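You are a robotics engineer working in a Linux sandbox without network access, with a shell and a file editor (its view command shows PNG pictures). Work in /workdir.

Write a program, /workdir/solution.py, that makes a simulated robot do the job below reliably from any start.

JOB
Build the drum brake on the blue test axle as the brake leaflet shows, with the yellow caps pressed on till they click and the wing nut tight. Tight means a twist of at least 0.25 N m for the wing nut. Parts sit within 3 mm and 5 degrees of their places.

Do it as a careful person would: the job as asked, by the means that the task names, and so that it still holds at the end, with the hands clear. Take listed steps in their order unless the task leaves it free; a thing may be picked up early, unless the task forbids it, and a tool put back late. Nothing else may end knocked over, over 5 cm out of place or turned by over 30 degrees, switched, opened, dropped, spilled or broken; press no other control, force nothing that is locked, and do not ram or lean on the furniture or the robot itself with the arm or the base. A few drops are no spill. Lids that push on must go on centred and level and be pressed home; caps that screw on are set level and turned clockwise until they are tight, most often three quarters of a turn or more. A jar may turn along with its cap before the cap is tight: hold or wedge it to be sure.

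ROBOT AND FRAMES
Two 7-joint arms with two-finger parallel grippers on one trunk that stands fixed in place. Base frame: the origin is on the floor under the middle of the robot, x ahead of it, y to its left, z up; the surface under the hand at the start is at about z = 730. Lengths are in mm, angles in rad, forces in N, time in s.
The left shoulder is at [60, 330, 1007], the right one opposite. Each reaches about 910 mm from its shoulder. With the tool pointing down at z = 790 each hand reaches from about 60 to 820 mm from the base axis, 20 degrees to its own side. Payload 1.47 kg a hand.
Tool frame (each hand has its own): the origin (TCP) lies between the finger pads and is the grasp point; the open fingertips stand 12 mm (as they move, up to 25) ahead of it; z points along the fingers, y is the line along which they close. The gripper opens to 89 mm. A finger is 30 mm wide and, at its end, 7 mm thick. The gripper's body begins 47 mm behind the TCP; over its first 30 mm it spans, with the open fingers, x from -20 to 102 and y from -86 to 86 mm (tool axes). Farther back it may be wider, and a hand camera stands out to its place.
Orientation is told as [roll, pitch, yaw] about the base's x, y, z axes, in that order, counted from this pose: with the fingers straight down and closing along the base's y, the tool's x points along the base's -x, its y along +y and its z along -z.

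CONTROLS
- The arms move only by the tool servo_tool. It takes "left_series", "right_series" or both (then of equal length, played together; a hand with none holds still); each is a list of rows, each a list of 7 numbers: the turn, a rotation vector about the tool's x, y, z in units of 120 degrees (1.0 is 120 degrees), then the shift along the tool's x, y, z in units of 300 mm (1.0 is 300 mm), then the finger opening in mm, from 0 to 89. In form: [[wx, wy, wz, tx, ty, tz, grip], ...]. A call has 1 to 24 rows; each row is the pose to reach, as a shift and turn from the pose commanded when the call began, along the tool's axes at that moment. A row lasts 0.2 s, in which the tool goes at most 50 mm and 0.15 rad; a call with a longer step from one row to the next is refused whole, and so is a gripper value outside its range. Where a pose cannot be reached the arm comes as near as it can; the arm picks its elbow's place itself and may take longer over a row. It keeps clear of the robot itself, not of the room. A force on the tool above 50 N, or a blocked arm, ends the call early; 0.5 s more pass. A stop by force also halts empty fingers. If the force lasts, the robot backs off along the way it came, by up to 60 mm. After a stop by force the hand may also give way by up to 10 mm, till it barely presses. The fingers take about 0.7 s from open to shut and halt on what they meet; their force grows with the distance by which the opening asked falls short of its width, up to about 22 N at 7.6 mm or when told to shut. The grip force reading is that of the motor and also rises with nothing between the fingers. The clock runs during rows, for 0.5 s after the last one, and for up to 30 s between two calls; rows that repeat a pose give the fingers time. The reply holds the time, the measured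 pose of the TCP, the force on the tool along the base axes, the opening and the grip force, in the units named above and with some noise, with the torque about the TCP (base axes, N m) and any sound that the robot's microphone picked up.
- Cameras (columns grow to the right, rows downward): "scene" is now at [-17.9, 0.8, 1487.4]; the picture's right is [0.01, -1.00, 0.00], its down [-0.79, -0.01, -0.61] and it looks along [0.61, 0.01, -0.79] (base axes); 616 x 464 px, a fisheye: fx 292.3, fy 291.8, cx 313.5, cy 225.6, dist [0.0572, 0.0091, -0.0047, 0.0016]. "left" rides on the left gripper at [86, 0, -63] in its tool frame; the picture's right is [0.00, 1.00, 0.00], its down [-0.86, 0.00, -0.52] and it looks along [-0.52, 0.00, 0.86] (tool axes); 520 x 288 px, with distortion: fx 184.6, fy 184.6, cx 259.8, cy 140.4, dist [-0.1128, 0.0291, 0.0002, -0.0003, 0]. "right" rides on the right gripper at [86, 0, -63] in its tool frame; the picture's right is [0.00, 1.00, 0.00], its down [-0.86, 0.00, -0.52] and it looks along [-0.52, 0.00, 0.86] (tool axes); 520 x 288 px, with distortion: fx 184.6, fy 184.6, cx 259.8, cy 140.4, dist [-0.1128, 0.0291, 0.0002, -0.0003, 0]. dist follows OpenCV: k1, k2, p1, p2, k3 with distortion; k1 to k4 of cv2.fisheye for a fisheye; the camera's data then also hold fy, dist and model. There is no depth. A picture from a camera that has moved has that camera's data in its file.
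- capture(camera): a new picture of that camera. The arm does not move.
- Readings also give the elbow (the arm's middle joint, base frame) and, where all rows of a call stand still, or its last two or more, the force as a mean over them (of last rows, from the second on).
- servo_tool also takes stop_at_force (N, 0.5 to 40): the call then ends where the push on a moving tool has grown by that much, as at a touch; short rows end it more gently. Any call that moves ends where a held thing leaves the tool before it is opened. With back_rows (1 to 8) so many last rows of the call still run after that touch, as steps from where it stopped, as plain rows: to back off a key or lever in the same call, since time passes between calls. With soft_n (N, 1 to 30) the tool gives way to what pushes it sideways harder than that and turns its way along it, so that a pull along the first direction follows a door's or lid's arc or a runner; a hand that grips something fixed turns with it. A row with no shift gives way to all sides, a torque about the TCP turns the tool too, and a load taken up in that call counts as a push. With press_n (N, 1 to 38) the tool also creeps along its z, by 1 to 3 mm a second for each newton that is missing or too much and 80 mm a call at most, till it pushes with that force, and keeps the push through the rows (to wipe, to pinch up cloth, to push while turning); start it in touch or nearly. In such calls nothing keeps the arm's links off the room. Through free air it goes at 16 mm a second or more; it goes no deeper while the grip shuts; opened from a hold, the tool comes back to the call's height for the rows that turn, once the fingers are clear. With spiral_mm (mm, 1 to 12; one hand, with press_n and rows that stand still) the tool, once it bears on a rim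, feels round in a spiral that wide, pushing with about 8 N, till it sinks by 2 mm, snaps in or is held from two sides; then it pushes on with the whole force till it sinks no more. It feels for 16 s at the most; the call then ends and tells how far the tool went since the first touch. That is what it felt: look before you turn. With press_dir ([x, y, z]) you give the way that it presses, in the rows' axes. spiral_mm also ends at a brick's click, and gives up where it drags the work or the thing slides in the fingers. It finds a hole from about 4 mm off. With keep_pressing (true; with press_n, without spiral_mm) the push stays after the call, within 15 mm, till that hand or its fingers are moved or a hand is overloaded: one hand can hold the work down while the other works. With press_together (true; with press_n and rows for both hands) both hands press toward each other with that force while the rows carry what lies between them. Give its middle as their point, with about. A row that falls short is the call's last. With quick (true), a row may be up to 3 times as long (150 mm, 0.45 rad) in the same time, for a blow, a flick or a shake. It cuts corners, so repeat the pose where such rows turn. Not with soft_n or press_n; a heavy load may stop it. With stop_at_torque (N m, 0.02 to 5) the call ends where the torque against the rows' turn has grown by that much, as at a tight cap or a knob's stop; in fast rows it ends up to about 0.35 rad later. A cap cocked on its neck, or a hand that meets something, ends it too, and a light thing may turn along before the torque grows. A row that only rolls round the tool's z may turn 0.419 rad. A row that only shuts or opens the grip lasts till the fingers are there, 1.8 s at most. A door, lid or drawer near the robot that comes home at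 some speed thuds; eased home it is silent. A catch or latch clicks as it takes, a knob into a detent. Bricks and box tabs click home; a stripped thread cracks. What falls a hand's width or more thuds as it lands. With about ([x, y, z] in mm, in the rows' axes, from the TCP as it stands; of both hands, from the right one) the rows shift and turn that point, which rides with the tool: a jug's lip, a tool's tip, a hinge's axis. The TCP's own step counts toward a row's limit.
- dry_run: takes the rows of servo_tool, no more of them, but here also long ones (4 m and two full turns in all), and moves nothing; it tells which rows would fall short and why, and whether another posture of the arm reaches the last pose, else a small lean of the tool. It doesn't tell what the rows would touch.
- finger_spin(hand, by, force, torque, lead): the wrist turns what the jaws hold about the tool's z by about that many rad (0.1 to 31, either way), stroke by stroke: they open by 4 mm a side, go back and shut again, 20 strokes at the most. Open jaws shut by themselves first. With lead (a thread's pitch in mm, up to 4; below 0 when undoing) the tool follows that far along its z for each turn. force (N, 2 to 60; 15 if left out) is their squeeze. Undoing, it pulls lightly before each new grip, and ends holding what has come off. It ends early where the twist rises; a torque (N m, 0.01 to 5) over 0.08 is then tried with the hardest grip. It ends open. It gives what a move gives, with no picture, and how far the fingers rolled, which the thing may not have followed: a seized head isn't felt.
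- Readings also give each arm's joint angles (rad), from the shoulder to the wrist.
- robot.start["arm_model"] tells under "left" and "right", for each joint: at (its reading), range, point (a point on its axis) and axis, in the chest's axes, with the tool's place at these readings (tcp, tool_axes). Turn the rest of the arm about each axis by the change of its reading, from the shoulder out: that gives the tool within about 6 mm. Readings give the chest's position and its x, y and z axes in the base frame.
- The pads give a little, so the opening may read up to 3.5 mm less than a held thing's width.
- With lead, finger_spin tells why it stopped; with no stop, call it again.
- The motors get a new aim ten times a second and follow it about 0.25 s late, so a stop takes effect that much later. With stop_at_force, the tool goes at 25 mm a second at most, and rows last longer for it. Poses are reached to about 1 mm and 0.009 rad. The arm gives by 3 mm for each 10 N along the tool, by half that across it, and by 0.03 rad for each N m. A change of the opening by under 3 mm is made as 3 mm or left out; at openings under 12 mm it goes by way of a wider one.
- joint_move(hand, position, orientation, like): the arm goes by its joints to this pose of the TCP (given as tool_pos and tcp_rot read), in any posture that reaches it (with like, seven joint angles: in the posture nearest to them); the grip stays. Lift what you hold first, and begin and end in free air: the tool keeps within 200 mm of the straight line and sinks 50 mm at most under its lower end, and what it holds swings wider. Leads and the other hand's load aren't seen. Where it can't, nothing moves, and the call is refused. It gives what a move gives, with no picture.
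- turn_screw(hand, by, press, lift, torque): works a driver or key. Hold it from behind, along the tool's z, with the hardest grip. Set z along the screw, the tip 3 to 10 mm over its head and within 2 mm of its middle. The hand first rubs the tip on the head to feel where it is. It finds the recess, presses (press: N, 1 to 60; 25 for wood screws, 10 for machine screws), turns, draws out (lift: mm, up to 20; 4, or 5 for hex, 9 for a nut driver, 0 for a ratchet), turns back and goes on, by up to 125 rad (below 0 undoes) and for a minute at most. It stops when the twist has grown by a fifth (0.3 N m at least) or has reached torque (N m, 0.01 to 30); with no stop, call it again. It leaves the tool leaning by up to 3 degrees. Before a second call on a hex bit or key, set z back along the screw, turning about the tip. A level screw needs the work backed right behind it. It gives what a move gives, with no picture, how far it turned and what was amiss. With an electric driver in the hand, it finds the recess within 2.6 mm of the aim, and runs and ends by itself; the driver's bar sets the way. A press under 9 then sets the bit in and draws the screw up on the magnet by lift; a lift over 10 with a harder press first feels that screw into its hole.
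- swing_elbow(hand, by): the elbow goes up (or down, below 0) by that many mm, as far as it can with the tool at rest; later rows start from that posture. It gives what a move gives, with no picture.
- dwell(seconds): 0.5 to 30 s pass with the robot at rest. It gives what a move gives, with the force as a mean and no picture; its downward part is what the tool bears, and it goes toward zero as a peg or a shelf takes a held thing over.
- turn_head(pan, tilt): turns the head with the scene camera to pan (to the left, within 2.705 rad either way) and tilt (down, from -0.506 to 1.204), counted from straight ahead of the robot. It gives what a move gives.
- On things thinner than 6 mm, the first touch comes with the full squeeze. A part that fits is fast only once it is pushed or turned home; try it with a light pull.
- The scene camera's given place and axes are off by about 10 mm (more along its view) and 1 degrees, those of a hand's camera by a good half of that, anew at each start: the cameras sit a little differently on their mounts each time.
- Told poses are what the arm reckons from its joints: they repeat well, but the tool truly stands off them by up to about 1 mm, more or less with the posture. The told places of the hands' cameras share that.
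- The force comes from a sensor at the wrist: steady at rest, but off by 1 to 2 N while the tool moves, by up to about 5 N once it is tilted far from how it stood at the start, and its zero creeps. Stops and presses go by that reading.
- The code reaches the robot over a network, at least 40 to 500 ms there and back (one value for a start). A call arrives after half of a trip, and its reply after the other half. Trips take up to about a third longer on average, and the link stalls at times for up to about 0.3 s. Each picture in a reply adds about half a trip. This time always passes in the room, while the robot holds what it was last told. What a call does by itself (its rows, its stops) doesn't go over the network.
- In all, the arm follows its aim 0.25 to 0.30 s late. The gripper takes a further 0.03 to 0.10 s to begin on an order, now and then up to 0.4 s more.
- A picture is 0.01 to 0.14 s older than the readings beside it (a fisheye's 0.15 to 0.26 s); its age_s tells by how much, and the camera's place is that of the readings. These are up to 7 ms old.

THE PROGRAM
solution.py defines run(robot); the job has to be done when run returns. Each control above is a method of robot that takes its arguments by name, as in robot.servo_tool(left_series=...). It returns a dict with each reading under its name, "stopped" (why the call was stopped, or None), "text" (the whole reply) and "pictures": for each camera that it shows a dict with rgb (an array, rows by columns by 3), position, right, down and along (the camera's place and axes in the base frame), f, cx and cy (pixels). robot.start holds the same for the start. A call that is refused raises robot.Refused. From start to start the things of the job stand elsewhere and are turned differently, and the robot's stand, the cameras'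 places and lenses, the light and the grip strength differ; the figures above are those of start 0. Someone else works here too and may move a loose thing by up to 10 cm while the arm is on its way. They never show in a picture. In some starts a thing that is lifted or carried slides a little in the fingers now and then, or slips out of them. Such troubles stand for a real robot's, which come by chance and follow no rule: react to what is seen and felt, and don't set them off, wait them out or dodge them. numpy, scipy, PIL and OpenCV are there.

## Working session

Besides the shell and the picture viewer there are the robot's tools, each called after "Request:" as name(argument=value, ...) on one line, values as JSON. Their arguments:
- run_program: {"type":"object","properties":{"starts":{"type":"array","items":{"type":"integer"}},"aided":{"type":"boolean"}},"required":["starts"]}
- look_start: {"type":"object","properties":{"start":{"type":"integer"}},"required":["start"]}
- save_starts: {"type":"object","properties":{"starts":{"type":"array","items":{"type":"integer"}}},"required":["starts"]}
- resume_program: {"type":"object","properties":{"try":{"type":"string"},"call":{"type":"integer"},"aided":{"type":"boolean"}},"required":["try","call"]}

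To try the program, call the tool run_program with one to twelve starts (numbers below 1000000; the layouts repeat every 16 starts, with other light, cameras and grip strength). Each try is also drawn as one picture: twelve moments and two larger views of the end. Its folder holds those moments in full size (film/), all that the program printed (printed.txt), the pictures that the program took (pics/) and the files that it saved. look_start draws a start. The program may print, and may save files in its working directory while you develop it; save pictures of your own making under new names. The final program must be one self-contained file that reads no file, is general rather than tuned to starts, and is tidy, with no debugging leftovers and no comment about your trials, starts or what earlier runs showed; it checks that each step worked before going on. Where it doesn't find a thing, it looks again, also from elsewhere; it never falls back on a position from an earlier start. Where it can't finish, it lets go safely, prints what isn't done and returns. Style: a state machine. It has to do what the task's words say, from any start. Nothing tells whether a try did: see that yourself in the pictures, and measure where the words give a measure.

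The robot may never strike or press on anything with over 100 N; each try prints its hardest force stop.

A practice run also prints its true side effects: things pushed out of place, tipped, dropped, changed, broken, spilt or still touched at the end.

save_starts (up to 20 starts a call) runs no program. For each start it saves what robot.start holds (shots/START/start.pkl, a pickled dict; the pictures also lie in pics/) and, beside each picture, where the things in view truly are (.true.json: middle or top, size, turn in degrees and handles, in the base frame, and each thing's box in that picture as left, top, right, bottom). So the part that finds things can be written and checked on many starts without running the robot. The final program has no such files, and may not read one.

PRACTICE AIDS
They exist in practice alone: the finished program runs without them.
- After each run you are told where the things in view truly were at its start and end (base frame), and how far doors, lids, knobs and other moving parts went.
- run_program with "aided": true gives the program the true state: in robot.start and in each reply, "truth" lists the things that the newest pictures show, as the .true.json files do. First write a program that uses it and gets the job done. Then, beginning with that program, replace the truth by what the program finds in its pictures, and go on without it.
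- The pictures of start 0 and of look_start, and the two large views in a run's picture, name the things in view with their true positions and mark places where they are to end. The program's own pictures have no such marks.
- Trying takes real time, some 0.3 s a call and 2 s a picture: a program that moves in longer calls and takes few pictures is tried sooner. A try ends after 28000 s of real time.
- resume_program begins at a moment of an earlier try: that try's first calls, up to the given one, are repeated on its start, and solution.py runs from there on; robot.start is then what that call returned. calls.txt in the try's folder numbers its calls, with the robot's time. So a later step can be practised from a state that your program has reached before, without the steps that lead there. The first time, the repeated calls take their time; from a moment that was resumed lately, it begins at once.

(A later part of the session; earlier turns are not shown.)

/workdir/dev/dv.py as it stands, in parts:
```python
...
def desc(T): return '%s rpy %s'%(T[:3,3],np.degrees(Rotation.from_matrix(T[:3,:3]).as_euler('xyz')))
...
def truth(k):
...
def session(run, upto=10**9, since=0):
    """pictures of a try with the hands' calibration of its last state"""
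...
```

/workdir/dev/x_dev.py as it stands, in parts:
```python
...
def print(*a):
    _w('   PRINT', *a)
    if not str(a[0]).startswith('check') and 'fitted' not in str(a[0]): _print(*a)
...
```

```bash
cd /workdir/dev && sed -n 308,520p p70_job.py
```

```text
        self.undone += 1
        if self.undone > 12 or any(part.fast for part in self.done[first:]):
            return False
        print('taking back:', ', '.join(part.name for part in self.done[first:]))
        del self.done[first:]
        self.tries.clear()
        return True

    def take_back(self):
        """Makes room round a part that the fingers cannot get at, by taking off the one fitted last."""
        if not self.done or not self.undo_to(self.done[-1].name):
            return self.give_up
        self.clearing = True
        return self.choose

    def audit(self):
        """After a knock, makes sure that the parts inside the open brake still sit as they should."""
        self.shaken = False
        if len(self.done) < 2 or self.fitted('cap'):
            return self.choose
        views = self.look_round(self.axle[:3, 3] + 50 * UP, 150, 4)
        self.measure_axle(views)
        for step, part in list(zip(STEPS, self.done))[1:]:
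            kept = part.T
            if part.name in SHOES:
                self.measure_shoe(part, views, 45)
            else:
                match, length = edge_match(part.shape, kept, views, self.things(part))
                find = Finder(views, self.things(part), self.ground).near(part.kind, kept)
                print('check audit', part.name, match, length, find.match)
                if match > 0.45 or length < 60:
                    continue
                part.T = find.T
            if not self.is_seated(part, step, rad(14)):
                if part.name == 'spring' and self.done[-1] is not part:
                    self.undo_to('spring')
                return self.choose if part not in self.done or self.undo_to(part.name) else self.give_up
        return self.choose

    def inspect(self):
        """Makes sure from close by how the part lies."""
        part = self.part
        views = self.look_round(part.middle, 125 + part.shape.radius)
        if views and self.from_axle(part.middle) < 70:
            self.measure_axle(views)
        find = Finder(views, self.things(part), self.ground).near(part.kind, part.T) if views else None
        if not find or not find.convincing:
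            self.hints.insert(0, part.middle)
            part.T = None
            return self.search
        part.T = find.T
        if self.clearing or part.name != self.step.name:
            return self.decide
        if self.is_seated(part, self.step):
            return self.check
        cocked = part.name in SHOES and part.kind.apart(part.T, self.seat_of(self.step)) < 14
        return self.seat_shoe if cocked and self.again('cocked', 1) else self.decide

    def decide(self):
        part, hands = self.part, [(hand, 0.25 * (hand is not self.hand)) for hand in self.hands]
        if not self.again('decide', 30):
            return self.give_up
        if self.tries['decide'] % 4 == 0:
            for hand in self.hands:
                hand.refused.clear()
        part.T = grounded(part.shape, part.T, self.things(part))
        planner = Planner(part, hands, self.obstacles(part), self.failed)
        self.plan = None
        if part.name == self.step.name and not self.in_the_way(part):
            self.plan = planner.to_seat(self.step, self.seat_of(self.step))
            if self.plan:
                return self.measure_seat
        self.plan = planner.to_table(self.free_spots(part, part.middle))
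        return self.pick if self.plan else self.make_room

    def make_room(self):
        """For a part that cannot be gripped: looks again, then has what stands near it taken away."""
        part = self.part
        self.tries['look'] += 1
        for hand in self.hands:
            hand.refused.clear()
        if self.again((part, 'no grasp'), 1):
            return self.inspect
        points = apply(part.T, part.shape.points[::5])
        gaps = {other: np.linalg.norm(points[:, None] - apply(other.T, other.shape.points[::5]), axis=2).min()
                for other in set(self.loose()) - self.stuck - {part}}
        self.crowding.discard(part)
        if gaps and min(gaps.values()) < 45 and self.again('crowding', 4):
            self.crowding.add(min(gaps, key=gaps.get))
        elif self.under_plate(points).any():
            self.stuck.add(part)
            self.crowding.add(part)
        elif not self.again('hopeless', 2):
            return self.give_up
        return self.choose

    def measure_seat(self):
        hand, plan, step = self.use(self.plan.hand), self.plan, self.step
        hand.opening = WIDE
        seat = self.seat_of(step)
        work = shifted(seat @ plan.twin @ plan.grasp.tool, plan.fall * UP)
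        target = apply(self.axle, np.array(step.seat) * [0.5, 0.6, 0] + [0, 0, 55])
        views = hand.sight(work, target, 165, self.obstacles(), 0.6)
        self.measure_axle(views)
        if step.carrier != 'axle':
            plate = self.fitted('plate')
            plate.T = fit(plate.shape, plate.T, views, [0.2, 0.2, 0.02, 1e-4, 1e-4, 0.005], self.things(plate), (2, 1.5, 1.2))
        if step.carrier == 'shoes':
            for name in SHOES:
                self.measure_shoe(self.fitted(name), views)
        self.seat = self.seat_of(step)
        return self.pick

    def measure_shoe(self, shoe, views, most=7):
        """Finds how far a fitted shoe stands swung out, up to so many degrees."""
        side, others = SHOES[shoe.name], self.things(shoe)
        home = self.fitted('plate').T @ pose(5 * UP)
        T = max((swung(home, side, angle) for angle in np.radians(np.arange(-1.5, most, 0.75))),
                key=lambda T: edge_match(shoe.shape, T, views, others)[0])
        shoe.T = fit(shoe.shape, T, views, [0.1, 0.1, 0.02, 1e-4, 1e-4, 0.01], others, (1.5, 1.2, 1.2), T @ pose(anchor(side)))

    def close_shoes(self):
        """Pinches the toes of the shoes against the cam, so that their posts stand as far apart as a spring's eyes."""
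        plate = self.fitted('plate')
        tool = self.handiest([plate.T @ pose([0, -54, 14 + fingertip(76)], rz(yaw) @ DOWN) for yaw in (PI / 2, -PI / 2)])
        hand = self.hand
        hand.opening = WIDE
        hand.go(hand.clear_of(tool, self.obstacles(), 15), self.obstacles())
        hand.settle(hand.aim)
        self.tries['shoes'] += 1
        if hand.lower(tool[2, 3], 4.5, 6):
            raise Snag('the fingers met something')
        hand.set_fingers(75.2)
        print('check pinch', hand.width, hand.push)
        hand.set_fingers(WIDE)
        hand.move(hand.clear_of(hand.aim, self.obstacles(), 15), 20.0)
        return self.choose

    def pick(self):
        hand, part, plan = self.use(self.plan.hand), self.part, self.plan
        hand.opening = WIDE
        views = hand.sight(part.T @ plan.grasp.tool, part.middle, 125 + 0.6 * part.shape.radius, self.obstacles(),
                           None if plan.goal is None else 0.6)
        others, give = self.things(part), 1e-4 if abs(part.T[2, 2]) > 0.9999 else 0.03
        T = fit(part.shape, part.T, views, [2, 2, 0.15, give, give, 0.04], others,
                (4, 3, 2, 1.5, 1.2, 1.2))
        if edge_match(part.shape, T, views, others)[0] < 0.4 or part.kind.apart(T, part.T) > 6:
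            return self.choose
        part.T = self.origin = T
        tool, hand.opening = T @ plan.grasp.tool, plan.opening
        hand.go(hand.clear_of(tool, self.obstacles(), 15), self.obstacles())
        hand.settle(hand.aim, within=1.5)
        if hand.lower(tool[2, 3] + 6, 4.5, 6):
            raise Snag('the fingers met something')
        hand.settle(shifted(tool, 6 * UP))
        skim = rise(tool, finger_boxes(plan.opening), self.obstacles(part)) > -2 and part.name in ('link', 'washer')
        if hand.lower(tool[2, 3] - 1.5 * skim, 1.5, 4) and hand.at[2, 3] > tool[2, 3] + 1.2:
            raise Snag('the fingers met something')
        grasp = inv(hand.at) @ T
        hand.grip(plan.grasp.width)
        if not -3.8 < hand.width - plan.grasp.width < 2.5:
            raise Snag(f'the fingers stopped at {hand.width} mm')
        if part.name in ('cam', 'link', *SHOES):
            grasp = pose(apply(grasp, plan.grasp.centre), plan.grasp.tool[:3, :3].T) @ pose(-plan.grasp.centre)
        hand.load, hand.load_width = part, hand.width
        hand.grasp = shifted(grasp, [0, -apply(grasp, plan.grasp.centre)[1], 0])
        part.T, part.fast = None, False
        self.stuck.clear()
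        self.crowding.discard(part)
        if plan.goal is None and np.linalg.norm(T[:2, 3] - self.seat[:2, 3]) < 3:
            if part.name == 'nut' and T[2, 3] < TABLE + AXLE_TOP - 4:
                return self.fasten
            offset = untwist(inv(self.seat @ plan.twin) @ T)
            if part.name in ('cam', 'drum') and (np.abs(offset) < [3, 3, 2.5, 0.06, 0.06, 0.7]).all():
                return self.turn_in_place
        return self.extract

    def extract(self):
        """Gently lifts a part off the brake, or draws it out from under the plate."""
        hand, part = self.hand, self.hand.load
        points = apply(self.origin, part.shape.points)
        if self.under_plate(points).any():
            out = unit((points.mean(0) - self.axle[:3, 3]) * [1, 1, 0])
            low = points[points[:, 2] < TABLE + 29] if self.done else points[:0]
            way = next(way for way in range(0, 400, 4) if not self.under_plate(low + way * out).any())
            if way:
                hand.move_by(2 * UP)
                hand.move_by(way * out + 2 * UP, 4.0, stop_at_force=12)
            if hand.move(hand.clear_of(hand.aim, self.obstacles(), 3), 4.0, stop_at_force=14):
                raise Snag('the part is caught')
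            self.shaken |= points[:, 2].max() > TABLE + 34
        return self.insert if self.plan.goal is None else self.set_down

    def way_round(self, goal):
        """Corners of a way that keeps a small part from passing over the open brake more than it must."""
        hand, centre = self.hand, self.axle[:2, 3]
        if len(self.done) < 4 or hand.load.shape.radius > 30:
            return []
        radius = 82 + hand.load.shape.radius
        ends = apply(hand.at @ hand.grasp, hand.load.shape.middle)[:2] - centre, goal[:2] - centre
        first, last = map(heading, ends)
        spans = np.linalg.norm(ends, axis=1)
        if spans.max() < radius:
            return []
        if spans[0] < 12:
            first = last = self.way_in(last)
        if spans[1] < 12:
            last = self.way_in(first)
        sweep, tangents = wrap(last - first), np.arccos(radius / np.maximum(spans, radius))
        angles = [first] * int(spans[0] < radius) + [first + np.sign(sweep) * a for a in np.arange(tangents[0], abs(sweep) - tangents[1], 0.4)]
        return [centre + radius * rz(a)[:2, 0] for a in angles + [last] * int(spans[1] < radius)]

    def way_in(self, bearing):
```

View /workdir/runs/035_start313/film.png

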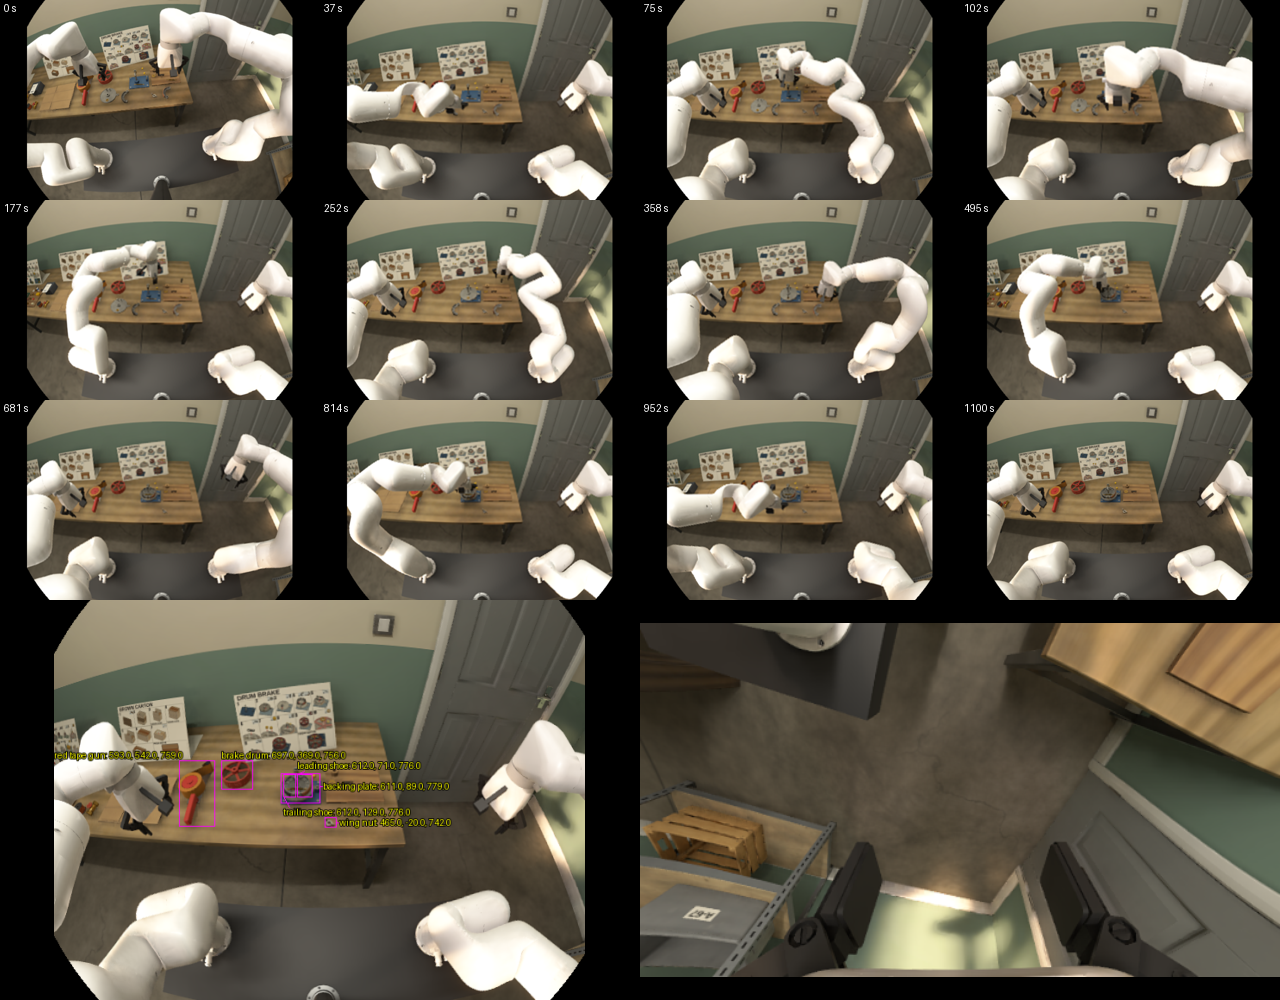

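```bash
cd /workdir/dev && cat p40_find.py && cat x_dev.py dv.py t22.py
```

```text
# ---------------------------------------------------------------------------
# The table top, and finding parts on it.
# ---------------------------------------------------------------------------

def disc(cells):
    return cv2.getStructuringElement(cv2.MORPH_ELLIPSE, (2 * cells + 1,) * 2)


def level_grid(low, high, step):
    return np.dstack(np.meshgrid(*[np.arange(a, b + 0.01, step) for a, b in zip(low, high)], indexing='ij'))


def at_height(xy, z):
    return np.concatenate([xy, np.full((*xy.shape[:-1], 1), z)], -1)


class Ground:
    """A map of the table top, with the leaflet and whatever else stands on it that is no part of the job."""
    CELL = 4.0

    def __init__(self, pictures, axle):
        self.low = axle[:2, 3] - [340, 540]
        self.xy = level_grid(self.low, axle[:2, 3] + [420, 540], self.CELL)
        points = at_height(self.xy, TABLE)
        seen, plain, redness, white = np.zeros((4, *points.shape[:2]))
        for picture in pictures:
            shown = picture.shows(points) & (unit(picture.eye - points)[..., 2] > 0.6)
            red, blue, bright = np.moveaxis(picture.lookup(picture.colours(), picture.project(points)), 2, 0)
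            wood = shown & (np.hypot(red - 0.02, blue) < 0.11) & (bright > -0.9)
            seen += shown
            plain += wood
            redness += wood * (RUDDY[0] * red + RUDDY[1] * blue)
            white += shown & (np.hypot(red + 0.13, blue - 0.25) < 0.08) & (bright > -0.1)
        bare = cv2.morphologyEx((plain > 0.25 * seen).astype(np.uint8), cv2.MORPH_OPEN, disc(2))
        self.bare, self.redness = bare.astype(float), bare * redness / np.maximum(plain, 1)
        labels = ndimage.label(bare)[0]
        top = labels == np.bincount(labels[bare > 0]).argmax()
        self.table = cv2.fillConvexPoly(np.zeros_like(bare), cv2.convexHull(np.argwhere(top)[:, ::-1].astype(np.int32)), 1) > 0
        behind = (self.xy[..., 0] > axle[0, 3] + 120) & self.table.any(0)
        solid = (self.table | behind) & (bare == 0) & (np.linalg.norm(self.xy - axle[:2, 3], axis=2) > 112)
        labels = ndimage.label(cv2.morphologyEx(solid.astype(np.uint8), cv2.MORPH_OPEN, disc(2)))[0]
        self.heights = np.zeros(bare.shape)
        for number, box in enumerate(ndimage.find_objects(labels), 1):
            patch = labels == number
            if max(span.stop - span.start for span in box) * self.CELL > 200:
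                paper = white[patch].sum() > 0.2 * seen[patch].sum() or not self.table[patch].all() and behind[patch].all()
                ramp = np.minimum(270, 15 + 1.8 * self.CELL * np.cumsum(patch, 0))
                self.heights[patch] = ramp[patch] if paper else 80
        self.clutter = np.c_[self.xy.reshape(-1, 2), TABLE + self.heights.ravel()][self.heights.ravel() > 0]
        self.clear = ndimage.distance_transform_edt(self.table & (self.heights == 0)) * self.CELL
        self.foreign = ndimage.binary_dilation(self.heights > 0, iterations=2)

    def lookup(self, layer, points):
        cells = np.clip(np.rint((points[..., :2] - self.low) / self.CELL).astype(int), 0, np.array(layer.shape) - 1)
        return layer[cells[..., 0], cells[..., 1]]


def find_board(ground, pictures, others):
    """The parts board is a little redder than the table round it."""
    def mean_over(mask):
        total, count = (cv2.filter2D(layer, -1, mask / mask.sum(), borderType=cv2.BORDER_CONSTANT)
                        for layer in (ground.redness, ground.bare))
        return np.where(count > 0.45, total / np.maximum(count, 0.01), np.nan)

    board, guesses = SHAPES['board'], []
    for yaw in np.radians(np.arange(0, 180, 5)):
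        beyond = (np.abs(level_grid((-180, -180), (180, 180), ground.CELL) @ rz(yaw)[:2, :2]) - board.high[:2]).max(2)
        contrast = np.nan_to_num(mean_over((beyond < 0) & (beyond > -30)) - mean_over((beyond > 0) & (beyond < 30)))
        guesses.append((contrast.max(), pose([*ground.xy.reshape(-1, 2)[contrast.argmax()], TABLE], rz(yaw))))
    guess = max(guesses, key=lambda entry: entry[0])[1]
    views = best_views(pictures, guess[:3, 3], 6)
    found = [fit(board, guess @ pose(R=rz(a)), views, LEVEL * [9, 9, 1, 1, 1, 0.1], others, (7, 5, 4, 3, 2, 1.5)) for a in (0, PI)]
    found += [T @ pose(R=rz(PI)) for T in found]
    match, T = max(((edge_match(board, T, views, others)[0], T) for T in found), key=lambda entry: entry[0])
    return T if match > 0.25 else None


def best_views(pictures, point, most):
    """The nearest pictures that show a point."""
    ring = point + 12 * np.array([[0, 0, 0], [1, 0, 0], [-1, 0, 0], [0, 1, 0], [0, -1, 0]])
    return sorted((picture for picture in pictures if picture.shows(ring).all()),
                  key=lambda picture: np.linalg.norm(picture.eye - point))[:most]


@cache
def pixel_rays(size, focal, centre, dist):
    pixels = np.dstack(np.meshgrid(np.arange(size[0]), np.arange(size[1]))).astype(np.float32)
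    flat = cv2.undistortPoints(((pixels - centre) / focal).reshape(-1, 1, 2), np.eye(3), np.array(dist))
    return at_height(flat.reshape(pixels.shape), 1).astype(np.float32)


GREYS = [1, 2]
FAMILIES = [GREYS, [3, 4], [5]]


class Clues:
    """What a picture shows beyond the things that are known."""
    FAR = 4000.0

    def __init__(self, picture, things, ground):
        self.picture = picture
        keys = np.full(picture.rgb.shape[:2], self.FAR * 8, np.float32)
        for shape, T in things:
            points, normals, tones = shape.skin
            world = apply(T, points)
            shown = picture.shows(world) & (((picture.eye - world) * (normals @ T[:3, :3].T)).sum(1) > 0)
            if shown.any():
                distance, own = np.linalg.norm(world[shown] - picture.eye, axis=1), np.full_like(keys, self.FAR * 8)
                np.minimum.at(own, tuple(np.rint(picture.project(world[shown])).astype(int).T[::-1]),
                              (np.rint(distance) * 8 + tones[shown]).astype(np.float32))
                gap = 1.3 * shape.step * picture.focal[0] / np.percentile(distance, 25)
                keys = np.minimum(keys, cv2.erode(own, disc(math.ceil(0.6 * gap))))
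        self.depth, labels = np.divmod(keys.astype(np.int16), 8)
        rays = pixel_rays(*map(tuple, (picture.size, picture.focal, picture.centre, picture.dist))) @ picture.camera[:3, :3].T
        floor = picture.eye + rays * ((TABLE - picture.eye[2]) / np.minimum(rays[..., 2:], -0.05))
        tones, behind = picture.tones, self.depth == self.FAR
        self.murky = behind & (ground.lookup(ground.clear, floor) < 6)
        usual = np.where(self.murky, tones[GREYS].max(0), -20)
        present = np.array([cv2.dilate((labels == tone).view(np.uint8), disc(2)) > 0 for tone in range(len(TONES))])
        present[GREYS] |= present[-1] & present[0]
        usual = np.maximum(usual, np.where(present, tones, -20).max(0))
        self.valid = picture.unmasked & ~(behind & ground.lookup(ground.foreign, floor))
        self.maps = np.concatenate([np.clip(tones - usual, -25, 25), picture.contrasts]) * self.valid
        best = np.maximum(tones.max(0) - 10, usual + 7)
        self.odd = np.dstack([(tones[family].max(0) > best) & self.valid for family in FAMILIES])
        known = np.zeros((BINS, *keys.shape), np.uint8)
        for shape, T in things:
            points, tangents, real = shape.lines(apply(inv(T), picture.eye))
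            real &= self.open(apply(T, points), 5)
            pixels, normals, _ = picture.across(T, points[real], tangents[real])
            known[(bin_of(normals), *np.rint(pixels).astype(int).T[::-1])] = 1
        old = np.array([cv2.dilate(layer, disc(2)) for layer in known | np.roll(known, 1, 0) | np.roll(known, -1, 0)]) > 0
        self.maps[len(TONES):][old] = 0
        self.old = np.packbits(old, 0, 'little')[0]

    def open(self, points, slack):
        """Which points show in the picture with no known thing before them."""
        picture = self.picture
        return picture.shows(points) & (np.linalg.norm(points - picture.eye, axis=-1)
                                        < picture.lookup(self.depth, picture.project(points)) + slack)

    def scan(self, shape, turns, places):
        """A rough score for each turn of a shape with its middle at each of the places, which lie close together."""
        picture, centre = self.picture, places.mean(0)
        shifts = np.rint(picture.project(places) - picture.project(centre)).astype(int)
        middle = np.rint(picture.project(centre)).astype(int)
        reach = np.abs(picture.project(centre + shape.radius * np.vstack([np.eye(3), -np.eye(3)])) - middle).max()
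        half = int(1.5 * reach + np.abs(shifts).max() + 2)
        pixels = middle + level_grid((-half, -half), (half, half), 1).astype(int).swapaxes(0, 1)
        inside = np.clip(pixels, 0, picture.size - 1)
        window = self.maps[:, inside[..., 1], inside[..., 0]].astype(np.float32)
        window *= picture.lookup(self.depth, pixels) > np.linalg.norm(centre - picture.eye) - shape.radius - 12
        side, scores = 2 * half + 1, []
        offsets, which = np.unique(shifts @ [1, side], return_inverse=True)
        for R in turns:
            points, tangents, lengths, spots, tones, areas = shape.aspect((picture.eye - centre) @ R)
            T = pose(centre, R)
            edge, normals, _ = picture.across(T, points, tangents)
            cells = np.rint(np.vstack([edge, picture.project(apply(T, spots))])).astype(int) - middle + half
            index = np.r_[len(TONES) + bin_of(normals), tones] * side * side + cells @ [1, side]
            scores.append(np.float32(np.r_[lengths, areas] / 10) @ window.take(index[:, None] + offsets, mode='clip'))
        return np.array(scores)[:, which]

    def weigh(self, shape, T):
        """The score of one pose, and the most that it could be."""
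        picture, T = self.picture, T @ pose(shape.middle)
        points, tangents, lengths, spots, tones, areas = shape.aspect(apply(inv(T), picture.eye))
        pixels, normals, _ = picture.across(T, points, tangents)
        offset, weight = picture.nearest_edges(pixels, normals, 1.5)
        u, v = np.clip(np.rint(pixels).astype(int), 0, picture.size - 1).T
        lengths = lengths * (self.open(apply(T, points), 6) & self.valid[v, u] & (self.old[v, u] >> bin_of(normals) & 1 == 0))
        u, v = np.clip(np.rint(picture.project(apply(T, spots))).astype(int), 0, picture.size - 1).T
        areas = areas * (self.open(apply(T, spots), 6) & self.valid[v, u])
        met = lengths @ (weight / (1 + offset ** 4))
        return np.array([EDGE_WORTH * (met - 0.35 * lengths.sum()) + areas @ self.maps[tones, v, u] / 10, met, lengths.sum()])


def grounded(shape, T, things):
    """The pose of a part that rests close to a level face, put right down on it."""
    points = apply(T, shape.points)
    bottom = points[:, 2].min()
    feet, levels = points[points[:, 2] < bottom + 0.4, :2], [TABLE] if bottom < TABLE + 3.5 else []
    for other, at in things:
        faces = apply(at, other.skin[0][other.skin[1] @ at[2, :3] > 0.999])
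        faces = faces[(np.abs(faces[:, 2] - bottom - 0.5) < 4) & (np.linalg.norm(faces[:, :2] - feet.mean(0), axis=1) < shape.radius)]
        levels += list(faces[np.linalg.norm(faces[:, None, :2] - feet, axis=2).min(1) < 2.5, 2])
    return shifted(T, UP * (np.median(levels) - bottom)) if levels else T


class Find(namedtuple('Find', 'score match kind T')):
    @property
    def convincing(self):
        return self.match > 0.42 and self.score > 12 * self.kind.shape.radius


class Finder:
    """Tells where parts lie, from a set of pictures."""
    LEVELS = TABLE + np.array([3, 8, 13, 19, 26, 34, 41, 50, 59, 68, 80, 93])

    def __init__(self, pictures, things, ground):
        self.pictures, self.things, self.ground = pictures, things, ground
        self.known = np.vstack([apply(T, shape.skin[0]) for shape, T in things])
        self.clues = cache(lambda picture: Clues(picture, things, ground))

    def clouds(self, low, high):
        """Clouds of points in a stretch of the table that most views show as something new, each with its tones."""
        xy = level_grid(low, high, 3.0)
        points = np.stack([at_height(xy, z) for z in self.LEVELS], 2)
        under = np.full(xy.shape[:2], TABLE)
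        cells = np.rint((self.known[:, :2] - low) / 3).astype(int)
        inside = ((cells >= 0) & (cells < under.shape)).all(1)
        np.maximum.at(under, tuple(cells[inside].T), self.known[inside, 2])
        over = ndimage.binary_dilation(self.ground.table, iterations=6) & ~self.ground.foreign
        room = self.ground.lookup(over, xy)[..., None] & (self.LEVELS < ndimage.maximum_filter(under, 7)[..., None] + 42)
        seen, odd = np.zeros((2, *room.shape, len(FAMILIES)))
        for picture in self.pictures:
            near = room & (np.linalg.norm(xy - picture.eye[:2], axis=2) < 0.95 * (picture.eye[2] - TABLE))[..., None]
            if near.any():
                clues, pixels = self.clues(picture), picture.project(points[near])
                shown = (clues.open(points[near], 3) & picture.lookup(clues.valid, pixels))[:, None]
                seen[near] += shown & ~np.outer(picture.lookup(clues.murky, pixels), [family is GREYS for family in FAMILIES])
                odd[near] += shown & picture.lookup(clues.odd, pixels)
        found = []
        for family, filled in zip(FAMILIES, np.moveaxis((odd >= 2) & (odd > 0.6 * seen), 3, 0)):
            labels = ndimage.label(ndimage.binary_dilation(filled.any(2)))[0]
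            found += [(points[filled & (labels == number)[..., None]], family) for number in range(1, labels.max() + 1)]
        return sorted((entry for entry in found if len(entry[0]) >= 8), key=lambda entry: -len(entry[0]))

    def judge(self, kind, T, views, others):
        """Scores a pose, after raising it out of whatever it has sunk into."""
        T = shifted(T, UP * max(0, (grounded(kind.shape, T, others) - T)[2, 3] - 1))
        score, met, length = sum(self.clues(view).weigh(kind.shape, T) for view in views)
        return Find(score / len(views), met / max(length, 30), kind, T)

    def refine(self, kind, T, views, reaches=(4, 3, 2, 1.5)):
        """Fits a pose in all ways, then lays the part down level if it rests nearly so."""
        shape = kind.shape
        others = [(other, at) for other, at in self.things
                  if np.linalg.norm(apply(at, other.middle) - apply(T, shape.middle)) < other.radius + shape.radius + 40]
        T = fit(shape, T, views, [3, 3, 3, 0.15, 0.15, 0.15], others, reaches)
        free = self.judge(kind, T, views, others)
        R = kind.levelled(T[:3, :3])
        if np.abs((shape.skin[0] - shape.middle) @ (R - T[:3, :3]).T).max() > 6:
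            return free
        T = fit(shape, pose(apply(T, shape.middle) - R @ shape.middle, R), views, [2, 2, 2, 1e-4, 1e-4, 0.1], others, (2, 1.5))
        level = self.judge(kind, T, views, others)
        return level if level.score > free.score - 0.06 * abs(free.score) else free
< truncated lines 250-261 >
...l_index(scores.argmax(), scores.shape)
            R, middle = turns[best], places[place]
            if best == 0:
                break
        return pose(middle - R @ shape.middle, R)

    def search(self, kind, low, high, rests, views=None):
        """The best pose for a part whose middle lies between two corners."""
        shape, trials = kind.shape, []
        tiles = np.maximum(1, np.rint((high - low)[:2] / 40)).astype(int)
        size = (high - low)[:2] / tiles
        for tile in np.ndindex(*tiles):
            xy = level_grid(low[:2] + size * tile, low[:2] + size * tile + size, 2.2 + shape.radius / 40).reshape(-1, 2)
            under = self.known[np.linalg.norm(self.known[:, :2] - xy.mean(0), axis=1) < size.max() / 2 + 0.6 * shape.radius, 2]
            for rest in rests:
                turns, depth = kind.headings(rest), kind.depth(rest)
                floors = np.arange(TABLE, min(under.max(initial=TABLE) + 2, max(high[2] - depth, TABLE + 1)), 4.0)
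                floors = floors[floors + depth > min(low[2], floors[-1] + depth - 1)]
                places = np.vstack([at_height(xy, floor + depth) for floor in floors])
                shown = views or best_views(self.pictures, places.mean(0), 4)
                if shown:
                    scores = sum(self.clues(view).scan(shape, turns, places) for view in shown) / len(shown)
                    for k in np.argsort(-scores.max(1))[:3]:
                        trials.append((scores[k].max(), pose(places[scores[k].argmax()] - turns[k] @ shape.middle, turns[k])))
        trials, chosen = sorted(trials, key=lambda trial: -trial[0]), []
        for score, T in trials:
            if len(chosen) < 3 and score > 0.7 * max(trials[0][0], 1) and all(kind.apart(T, other) > 8 for other in chosen):
                chosen.append(T)
        finds = [self.refine(kind, self.tip(kind, T, shown), shown) for T in chosen
                 for shown in [views or best_views(self.pictures, apply(T, shape.middle), 4)] if shown]
        return max(finds, key=lambda find: find.score, default=None)

    def near(self, kind, T):
        """The best pose for a part that is believed to lie about so."""
        middle, finds = apply(T, kind.shape.middle), [self.refine(kind, T, self.pictures)]
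        if kind.shape.radius < 50 or finds[0].match < 0.55:
            finds += [self.search(kind, middle - 7, middle + 7, [rest], self.pictures) for rest in kind.rests]
        return max(filter(None, finds), key=lambda find: max(find.score, 0) * find.match)

    def explain(self, cloud, kinds):
        """The likeliest part in a cloud.  Small kinds wait while a large one may be in it."""
        low, high = cloud.min(0), cloud.max(0)
        span, finds = np.linalg.norm((high - low)[:2]), []
        kinds = [kind for kind in kinds if span > 0.8 * kind.shape.radius - 8 and len(cloud) > kind.shape.radius ** 2 / 12]
        least = min(span / 4.5, 0.6 * max((kind.shape.radius for kind in kinds), default=0))
        kinds = [kind for kind in kinds if kind.shape.radius > least]
        for rests in (slice(1), slice(1, None)):
            for kind in kinds:
                play = np.maximum((high - low) / 2 - 0.6 * kind.shape.radius, 6 + 0.15 * kind.shape.radius)
                finds.append(self.search(kind, (low + high) / 2 - play, (low + high) / 2 + play, kind.rests[rests]))
            finds = sorted(filter(None, finds), key=lambda find: -find.score)
            if finds and finds[0].kind.shape.radius > 50 and finds[0].match > 0.55:
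                break
        return finds


# ---- development hooks (not part of the final program)
import resource as _rs, fcntl as _fc, os as _os, pickle as _pk, time as _tm, traceback as _tb
np.set_printoptions(precision=2, suppress=True, linewidth=200)
_LOG = open('trace.txt', 'w'); _JL = open('joints.txt', 'w'); _N = [0, 0.0]; _PICS = []; _T0 = _tm.process_time(); _R0 = _tm.time()
_print = print
def _w(*a): _print(*a, file=_LOG, flush=True)
def _d(T): return 'None' if T is None else '%s%s' % (T[:3, 3].round(1), np.degrees(Rotation.from_matrix(T[:3, :3]).as_euler('xyz')).round(1))
def print(*a):
    _w('   PRINT', *a)
    if not str(a[0]).startswith('check') and 'fitted' not in str(a[0]): _print(*a)
class _Rob:
    def __init__(s, r): s.r = r; s.Refused = r.Refused; s.start = r.start
    def __getattr__(s, n):
        def f(**k):
            out = getattr(s.r, n)(**k); _N[0] += 1; _N[1] = out.get('t', _N[1])
            if n in ('joint_move', 'swing_elbow'): _w('    ', n, _N[0], k['hand'], out['stopped'], out[k['hand'] + '_joint angles'], out[k['hand'] + '_elbow'], out[k['hand'] + '_tool_pos'], out[k['hand'] + '_wrist_force'], out['text'][:200] if out['stopped'] else '')
            if n == 'servo_tool':
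                side = 'left' if 'left_series' in k else 'right'; _print(_N[0], side, *out[side + '_joint angles'], *out[side + '_elbow'], *out[side + '_tool_pos'], *out[side + '_tcp_rot'], file=_JL, flush=True)
            if n == 'dry_run' and 'short' in out['text']: _w('     dry:', out['text'][:230])
            if n == 'servo_tool' and (out['stopped'] or out.get('heard') or _N[2:] and _N[2]):
                side = 'left' if 'left_series' in k else 'right'; h = _JOB.hands[side == 'right']
                _w('     #%d' % _N[0], {a: b for a, b in k.items() if 'series' not in a and a != 'press_dir'}, len(k[side + '_series']), apply(inv(_JOB.axle), out[side + '_tool_pos']).round(1), 'F', (np.array(out[side + '_wrist_force']) - h.idle[0]).round(1), 'M', (np.array(out[side + '_ft_torque']) - h.idle[1]).round(3) * 1000, 'w', out[side + '_gripper_width'], (out['stopped'] or '')[:40], out.get('heard') or '', (out['stopped'] or '')[28:150] if 'spiral_mm' in k else '')
            return out
        return f
_look = Hand.look
def _lk(s):
    p = _look(s); p.number = _N[0]; _PICS.append((_N[0], s.side, s.width)); _w('     pic', _N[0], s.side); return p
Hand.look = _lk
_near = Finder.near
def _nr(s, kind, T):
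    f = _near(s, kind, T); _w('     near', kind.name, 'score %.0f match %.2f moved %.1f' % (f.score, f.match, kind.apart(f.T, T)), _d(f.T)); return f
Finder.near = _nr
_expl = Finder.explain
def _ex(s, cloud, kinds):
    fs = _expl(s, cloud, kinds)
    if fs: _w('     cloud', len(cloud), cloud.mean(0).round(), '; '.join('%s %.0f %.2f' % (f.kind.name, f.score, f.match) for f in fs[:3]), _d(fs[0].T))
    return fs
Finder.explain = _ex
_rec = Job.recognise
def _rc(s, pictures, *a):
    if len(pictures) < 12: return _rec(s, pictures, *a)
    while True:
        for k in range(2):
            with open('/tmp/survey%d.lock' % k, 'w') as f:
                try: _fc.flock(f, _fc.LOCK_EX | _fc.LOCK_NB)
                except OSError: continue
                out = _rec(s, pictures, *a)
                for p in pictures: p.__dict__.pop('tones', 0), p.__dict__.pop('contrasts', 0)
                __import__('ctypes').CDLL(None).malloc_trim(0)
                return out
        __import__('select').select([], [], [], 2)
Job.recognise = _rc
_STATES = []; _RESUME = _EXTRA = _SKEW = None
def _snapshot(j, name):
    return dict(state=name, call=_N[0], axle=j.axle, board=j.board, parts=[(p.name, p.T, p in j.done, p.fast) for p in j.parts], steps=13 - len(j.done), done=[j.parts.index(p) for p in j.done], more=(list(j.hints), j.clearing, j.shaken),
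                part=j.parts.index(j.part) if j.part else None, hand=j.hand.side if j.hand else None, 
                hands=[(h.mount, h.wood) for h in j.hands])
def _hook(name):
    f = getattr(Job, name)
    def g(s):
        _STATES.append(_snapshot(s, name)); _N[2:] = [name in ('insert', 'drop_on', 'seat_shoe', 'turn_in_place', 'fasten', 'set_down', 'press', 'close_shoes')]
        _w('%s #%d t%.0f cpu%.0f' % (name.upper(), _N[0], _N[1], _tm.process_time() - _T0), s.part.name if s.part and name != 'choose' else '', s.hand.joints[:3] if s.hand and name in ('pick', 'recover') else '')
        if name in ('choose', 'give_up'): _pk.dump(dict(states=_STATES, pics=_PICS, ground=s.ground and s.ground.__dict__), open('states.pkl', 'wb'))
        out = f(s)
        if name == 'decide' and s.plan:
            p = s.plan; _w('     plan', p.hand.side, 'cost %.2f' % p.cost, 'w', p.grasp.width, 'open', p.opening, p.release, 'fall %.1f' % p.fall, 'tool', _d(p.grasp.tool @ pose(R=DOWN)), 'goal', _d(p.goal))
        if name == 'measure_seat' and _SKEW: s.seat = _SKEW(s)
        if name == 'measure_seat' and s.step.carrier == 'shoes': _w('     posts', [apply(inv(s.axle) @ s.fitted(n).T, (34 * k, s.step.seat[1], 0))[:2] for n, k in SHOES.items()])
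        if name == 'measure_seat': _w('     axle', _d(s.axle), 'seat', _d(inv(s.axle) @ s.seat))
        if name == 'pick' and s.hand.load: _w('     held w', s.hand.width, 'grasp err', untwist(s.hand.grasp @ s.plan.grasp.tool).round(2))
        return out
    g.__name__ = name; setattr(Job, name, g)
for _n in 'find_base survey choose search inspect decide measure_seat close_shoes audit take_back make_room extract pick set_down insert drop_on seat_shoe turn_in_place press fasten check lose recover give_up finish'.split():
    _hook(_n)
def run(robot):
    global _JOB
    _JOB = j = Job(_Rob(robot))
    if _RESUME:
        c = _RESUME['snap']; _N[0] = _RESUME['call']; j.axle, j.board = c['axle'], c['board']; j.hints, j.clearing, j.shaken = c.get('more', ([], False, False))
        for p, v in zip(j.parts, c['parts']): p.T, p.fast = v[1], len(v) > 3 and v[3]
        j.done = [j.parts[k] for k in c.get('done', [k for k, v in enumerate(c['parts']) if v[2]])]; j.part = None if c['part'] is None else j.parts[c['part']]
        j.hand = c['hand'] and j.hands[c['hand'] == 'right']
        for h, v in zip(j.hands, c['hands']):
            h.mount, h.wood = v[:2]
        j.ground = Ground.__new__(Ground); j.ground.__dict__.update(_RESUME['ground'])
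        j.find_base = (lambda: _EXTRA(j)) if _EXTRA else getattr(j, c['state'])
    try: j.run()
    except Exception: _w(_tb.format_exc()); _print(_tb.format_exc()[-900:])
    g = j.ground
    _pk.dump(dict(states=_STATES, pics=_PICS, ground=g and g.__dict__), open('states.pkl', 'wb'))
    _print('left', 13 - len(j.done), 'rss', _rs.getrusage(0).ru_maxrss // 1024, 'cpu %.0f' % (_tm.process_time() - _T0), 'real %.0f' % (_tm.time() - _R0), _tm.strftime('%H:%M'))
# development helpers on top of the real modules
import json,glob,sys,os,time
sys.path.insert(0,'/workdir/dev')
_src=''.join(open(f).read() for f in sorted(glob.glob('/workdir/dev/p[0-9][0-9]_*.py')))
exec(compile(_src,'sol','exec'))
np.set_printoptions(precision=2,suppress=True,linewidth=200)
class FakeHand:
    def __init__(s,side='right',mount=None): s.side=side; s.mount=np.eye(4) if mount is None else np.array(mount); s.width=89
def load(f,hand,opening=89):
    d=json.load(open(f[:-4]+'.json')); d['rgb']=cv2.imread(f)[...,::-1]
    if hand: hand.width=opening
    p=Picture(d,hand); p.name=f.split('/')[-1][:-4]; p.raw=d['rgb']; return p
def pics(run,hand,*ns,opening=89): return [load(glob.glob(f'/workdir/runs/{run}*/pics/{n:03d}_*.png')[0],hand,opening) for n in ns]
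def show(p,things=(),sc=3,size=None,others=(),mask=False,crop=True):
    uvs=[p.project(apply(T,p.outline(s,T,others)[0])) for s,T in things]; al=np.vstack(uvs) if uvs else np.zeros((0,2))
    lo,hi=np.array([0,0]),p.size
    if crop and len(al): lo=np.clip(al.min(0)-12,0,p.size-20).astype(int); hi=np.clip(al.max(0)+12,lo+10,p.size).astype(int)
    if size: sc=min(size[0]/(hi[0]-lo[0]),size[1]/(hi[1]-lo[1]))
    im=(255*(p.raw[...,::-1]/255)**0.8).astype(np.uint8)
    if mask: im[~p.unmasked]=im[~p.unmasked]//2+np.array([90,0,90],np.uint8)
    im=cv2.resize(im[lo[1]:hi[1],lo[0]:hi[0]],None,fx=sc,fy=sc,interpolation=cv2.INTER_CUBIC)
    for uv,c in zip(uvs,[(0,255,0),(255,255,0),(255,0,255),(0,128,255)]*9):
        for u in (uv-lo+0.5)*sc-0.5: cv2.circle(im,(int(u[0]*16),int(u[1]*16)),int(min(13,6*sc)),c,-1,cv2.LINE_AA,4)
    cv2.putText(im,p.name,(4,14),0,0.45,(255,255,255),1); return im
def sheet(ims,cols,out='/workdir/pics/m.png'):
    H=max(i.shape[0] for i in ims); W=max(i.shape[1] for i in ims)
    g=np.zeros(((len(ims)+cols-1)//cols*H,cols*W,3),np.uint8)
    for k,i in enumerate(ims): g[k//cols*H:k//cols*H+i.shape[0],k%cols*W:k%cols*W+i.shape[1]]=i
    cv2.imwrite(out,g)
def desc(T): return '%s rpy %s'%(T[:3,3],np.degrees(Rotation.from_matrix(T[:3,:3]).as_euler('xyz')))
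import pickle
def loadlog(run):
    log=pickle.load(open(glob.glob(f'/workdir/runs/{run}*/log.pkl')[0],'rb'))
    H={'left':FakeHand('left'),'right':FakeHand('right'),None:None}; out=[]
    for k,(tag,side,w,d) in enumerate(log):
        h=H[side]
        if h: h.width=w
        p=Picture(d,h); p.name=f'{k}{side[0] if side else "s"}'; p.raw=d['rgb']; p.tag=tag; p.side=side; out.append(p)
    return H,out
NAMES={'backing plate':'plate','brake cam':'cam','leading shoe':'leading shoe','trailing shoe':'trailing shoe','return spring':'spring','link plate':'link','axle sleeve':'sleeve','brake drum':'drum','axle washer':'washer','pin cap':'cap','wing nut':'nut','brake parts board':'board'}
def truth(k):
    out={}
    for f in glob.glob(f'/workdir/shots/{k%16}/pics/*.true.json'):
        d=json.load(open(f))
        for t in (d if isinstance(d,list) else d.get('things',d)):
            if t['name'] in NAMES: out[(t['name'],tuple(t['centre']))]=t
    res=[]
    for t in out.values():
        kind=NAMES[t['name']]; R=rz(rad(t['yaw'])); res.append((kind,pose(np.array(t['centre'])-R@SHAPES[kind].middle,R),t))
    return res
def calibrated(run):
    H,P=loadlog(run); f='/workdir/dev/cache_%s.pkl'%run
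    if os.path.exists(f): c=pickle.load(open(f,'rb'))
    else:
        near=blue_patches(P[0])[0][0][:3,3]; c={}
        for s in ('left','right'):
            A=calibrate(H[s],[p for p in P if p.side==s and p.tag=='calib'],near); c[s]=(A,H[s].mount,H[s].wood)
        pickle.dump(c,open(f,'wb'))
    for s in c: H[s].axle,H[s].mount,H[s].wood=c[s]
    return H,P[1:]
def session(run, upto=10**9, since=0):
    """pictures of a try with the hands' calibration of its last state"""
    d=glob.glob(f'/workdir/runs/{run}*')[0]; S=pickle.load(open(d+'/states.pkl','rb')); last=S['states'][-1]
    H={s:FakeHand(s,v[0]) for s,v in zip(('left','right'),last['hands'])}
    for h,v in zip(H.values(),last['hands']): h.wood=v[1]
    files=[f for f in sorted(glob.glob(d+'/pics/*.png'),key=lambda f:int(f.split('/')[-1].split('_')[0])) if 'scene' not in f and '/000_' not in f]
    P=[]
    for f,(n,side,w) in zip(files,S['pics']):
        if since<=n<=upto: p=load(f,H[side],w); p.number=n; p.side=side; P.append(p)
    g=Ground.__new__(Ground); g.__dict__.update(S['ground'] or {})
    return S['states'],H,P,g
from dv import *
S,H,P,g=session('034_start299',391,366)
for p in P: print(p.number,p.side,p.name)
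st=[s for s in S if s['call']==391][0]
T=[v[1] for v in st['parts'] if v[0]=='trailing shoe'][0]
print(desc(T))
sheet([show(p,[(SHAPES['trailing shoe'],T)],size=(620,460)) for p in P[:4]],2)
```

```bash
cd /workdir/dev && grep -n "cloud\|^[A-Z]" /workdir/runs/035_start313/trace.txt | cut -c1-200 | head -40; grep -n "cloud\|^[A-Z]" /workdir/runs/035_start313/trace.txt | cut -c1-200 | tail -40; cat > t23.py <<'E'
from dv import *
for k,T,t in truth(9): print(k,desc(T),t.get('size'))
S,H,P,g=session('035_start313',117,0)
st=[s for s in S if s['call']==117][0]
print('board',desc(st['board']))
for v in st['parts']: print(v[0], None if v[1] is None else desc(v[1]))
E
timeout 300 python3 t23.py; sed -n 296,308p p70_job.py
```

```text
1:FIND_BASE #0 t0 cpu0  
2:SURVEY #6 t8 cpu0  
40:     cloud 10280 [522. 322. 750.] plate 34915 0.63 [517.3 327.4 729.5][ -0.    0.  -92.9]
41:     cloud 4653 [699. 367. 753.] drum 17270 0.72 [697.  370.1 729.6][ 0.   0.  46.8]
42:     cloud 2150 [483. 192. 748.] trailing shoe 10527 0.78; leading shoe 8564 0.66 [481.8 163.6 729. ][ -0.    0.  -93.5]
43:     cloud 1433 [ 480. -112.  748.] leading shoe 11902 0.78; trailing shoe 8536 0.67; nut 1660 0.46 [ 471.2 -136.4  729.4][ 0.  -0.  69.2]
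44:     cloud 316 [ 589. -165.  748.] spring 2476 0.70; spring 2468 0.70 [ 588.5 -167.6  745. ][  -0.     0.  -100.7]
45:     cloud 303 [646. -32. 752.] washer 1510 0.70 [646.  -34.5 747.8][-0.   0.  -0.3]
46:     cloud 300 [465. -19. 745.] nut 2053 0.65; cam 1185 0.45; sleeve 959 0.45 [464.2 -20.8 729. ][-0.   0.  46.6]
47:     cloud 244 [718. 114. 752.] sleeve 1494 0.82; cam 1317 0.57; cam 1178 0.54 [715.2 113.1 730.9][-0.8 -0.  31. ]
48:     cloud 200 [850. 375. 756.] sleeve 556 0.45; nut 513 0.21; cam 484 0.16 [855.2 363.  744.7][-18.4  38.1 -11.6]
49:     cloud 177 [ 769. -171.  752.] cam 1715 0.73; sleeve 456 0.43; nut 374 0.38 [ 769.4 -171.5  730.4][ 0.   0.  37.9]
50:     cloud 164 [647. -97. 752.] link 1280 0.70; cam 633 0.31; sleeve 539 0.35 [647.2 -97.3 747.8][ 0.   0.  91.6]
51:     cloud 137 [695.  40. 741.] cap 810 0.71; cap 640 0.46 [696.9  39.1 729. ][-0.  0.  0.]
52:     cloud 130 [752.  54. 739.] cap 849 0.75; cap 714 0.52 [752.1  54.1 731.4][-0.  0. -0.]
53:     cloud 124 [580.  83. 745.] cap 235 0.64 [573.4  66.2 739.6][ 6.8 89.8  1.7]
54:CHOOSE #117 t124 cpu86  
55:INSPECT #117 t124 cpu86 plate 
60:DECIDE #128 t172 cpu86 plate 
62:MEASURE_SEAT #128 t172 cpu87 plate 
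67:PICK #138 t179 cpu87 plate [0.01 0.55 0.45]
72:EXTRACT #157 t198 cpu87 plate 
73:INSERT #157 t198 cpu87 plate 
89:INSPECT #172 t224 cpu88 plate 
95:CHECK #182 t237 cpu89 plate 
98:CHOOSE #182 t237 cpu89  
99:INSPECT #182 t237 cpu89 cam 
104:DECIDE #193 t255 cpu89 cam 
106:MEASURE_SEAT #193 t255 cpu90 cam 
111:PICK #203 t264 cpu90 cam [ 1.09  0.78 -0.52]
116:EXTRACT #222 t284 cpu90 cam 
117:INSERT #222 t284 cpu90 cam 
131:INSPECT #235 t304 cpu91 cam 
137:CHECK #248 t325 cpu91 cam 
140:CHOOSE #248 t325 cpu91  
141:INSPECT #248 t325 cpu91 leading shoe 
146:DECIDE #259 t342 cpu92 leading shoe 
148:MEASURE_SEAT #259 t342 cpu93 leading shoe 
153:PICK #269 t352 cpu93 leading shoe [0.58 1.06 0.19]
158:EXTRACT #291 t377 cpu94 leading shoe 
159:INSERT #291 t377 cpu94 leading shoe 
178:INSPECT #309 t406 cpu94 leading shoe 
183:CHECK #320 t424 cpu95 leading shoe 
186:CHOOSE #320 t424 cpu95  
187:INSPECT #320 t424 cpu95 trailing shoe 
193:DECIDE #330 t439 cpu96 trailing shoe 
195:MEASURE_SEAT #330 t439 cpu97 trailing shoe 
202:PICK #346 t456 cpu97 trailing shoe [0.36 0.56 0.03]
207:EXTRACT #366 t476 cpu97 trailing shoe 
208:INSERT #366 t476 cpu97 trailing shoe 
225:INSPECT #382 t501 cpu98 trailing shoe 
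230:CHECK #391 t515 cpu98 trailing shoe 
233:CHOOSE #391 t515 cpu98  
234:CLOSE_SHOES #391 t515 cpu98 trailing shoe 
242:CHOOSE #398 t528 cpu99  
243:INSPECT #398 t528 cpu99 spring 
248:DECIDE #409 t546 cpu99 spring 
250:MEASURE_SEAT #409 t546 cpu100 spring 
256:PICK #419 t556 cpu101 spring [ 0.78  0.98 -0.23]
261:EXTRACT #438 t576 cpu101 spring 
262:INSERT #438 t576 cpu101 spring 
266:DROP_ON #441 t580 cpu102 spring 
278:INSPECT #451 t596 cpu102 spring 
283:CHECK #462 t613 cpu103 spring 
286:CHOOSE #462 t613 cpu103  
287:SEARCH #462 t613 cpu103  
317:CHOOSE #549 t702 cpu109  
318:SEARCH #549 t702 cpu109  
328:CHOOSE #575 t743 cpu143  
329:SEARCH #575 t743 cpu143  
357:CHOOSE #656 t854 cpu149  
358:SEARCH #656 t854 cpu149  
370:CHOOSE #688 t905 cpu186  
371:SEARCH #688 t905 cpu186  
398:CHOOSE #768 t1011 cpu193  
399:SEARCH #768 t1011 cpu193  
409:CHOOSE #794 t1056 cpu226  
410:SEARCH #794 t1056 cpu226  
411:GIVE_UP #794 t1056 cpu226  
413:FINISH #794 t1056 cpu226  
plate [517.56 326.74 729.8 ] rpy [  0.   0. -93.] [154.0, 131.0, 38.0]
cam [ 770.  -172.   730.1] rpy [   0.    0. -143.] [20.0, 20.0, 44.0]
leading shoe [ 471.24 -136.51  730.  ] rpy [ 0.  0. 69.] [52.0, 102.0, 22.0]
trailing shoe [481.22 162.94 730.  ] rpy [  0.   0. -94.] [52.0, 102.0, 22.0]
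spring [ 588. -168.  745.] rpy [   0.    0. -101.] [79.0, 11.0, 10.0]
spring [579.  82. 743.] rpy [  0.   0. -97.] [79.0, 11.0, 10.0]
link [648.   -97.   747.65] rpy [  0.   0. -89.] [43.0, 17.0, 3.0]
sleeve [716.  113.  730.1] rpy [  0.   0. -23.] [22.0, 22.0, 28.0]
drum [697.  369.  730.2] rpy [  0.   0. -97.] [125.0, 125.0, 52.0]
washer [646.   -34.   747.75] rpy [  0.   0. -89.] [30.0, 30.0, 2.0]
cap [753.  53. 730.] rpy [  0.   0. 108.] [15.0, 15.0, 12.0]
cap [697.  39. 730.] rpy [   0.    0. -116.] [15.0, 15.0, 12.0]
nut [465.  -20.  729.3] rpy [ 0.  0. 47.] [50.0, 23.0, 25.0]
board [ 648. -122.  730.] rpy [  0.   0. -89.] [224.0, 176.0, 34.0]
board [ 647.83 -121.83  730.  ] rpy [ -0.    -0.   -88.78]
plate [517.32 327.38 729.49] rpy [ -0.     0.   -92.87]
cam [ 769.38 -171.54  730.39] rpy [ 0.    0.   37.87]
leading shoe [ 471.15 -136.4   729.41] rpy [ 0.   -0.   69.19]
trailing shoe [481.75 163.64 729.  ] rpy [ -0.     0.   -93.53]
spring [ 588.51 -167.59  744.99] rpy [  -0.      0.   -100.74]
spring None
link [647.24 -97.27 747.83] rpy [ 0.    0.   91.64]
cap [752.07  54.06 731.41] rpy [-0.  0. -0.]
cap [696.93  39.14 729.  ] rpy [-0.    0.    0.03]
sleeve [715.23 113.13 730.88] rpy [-0.76 -0.05 31.03]
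drum [697.02 370.11 729.6 ] rpy [ 0.    0.   46.81]
washer [646.01 -34.53 747.82] rpy [-0.    0.   -0.28]
nut [464.17 -20.82 729.  ] rpy [-0.    0.   46.55]
            return self.choose
        pictures = self.look_round(self.axle[:3, 3] + 40 * UP, 180, 4)
        for hand in sorted(self.hands, key=lambda hand: hand is not self.hand):
            pictures += self.look_over_table(hand)
        self.board = find_board(self.ground, pictures, self.things()[:1])
        self.hints = self.recognise(pictures, self.axle[:2, 3] - [310, 500], self.axle[:2, 3] + [370, 450])
        self.hints.append(self.axle[:3, 3])
        return self.choose

    def undo_to(self, name):
        """Strikes the last part of this name and all later ones off the list; tells whether they can come off."""
        first = max(number for number, part in enumerate(self.done) if part.name == name)
        self.undone += 1
```

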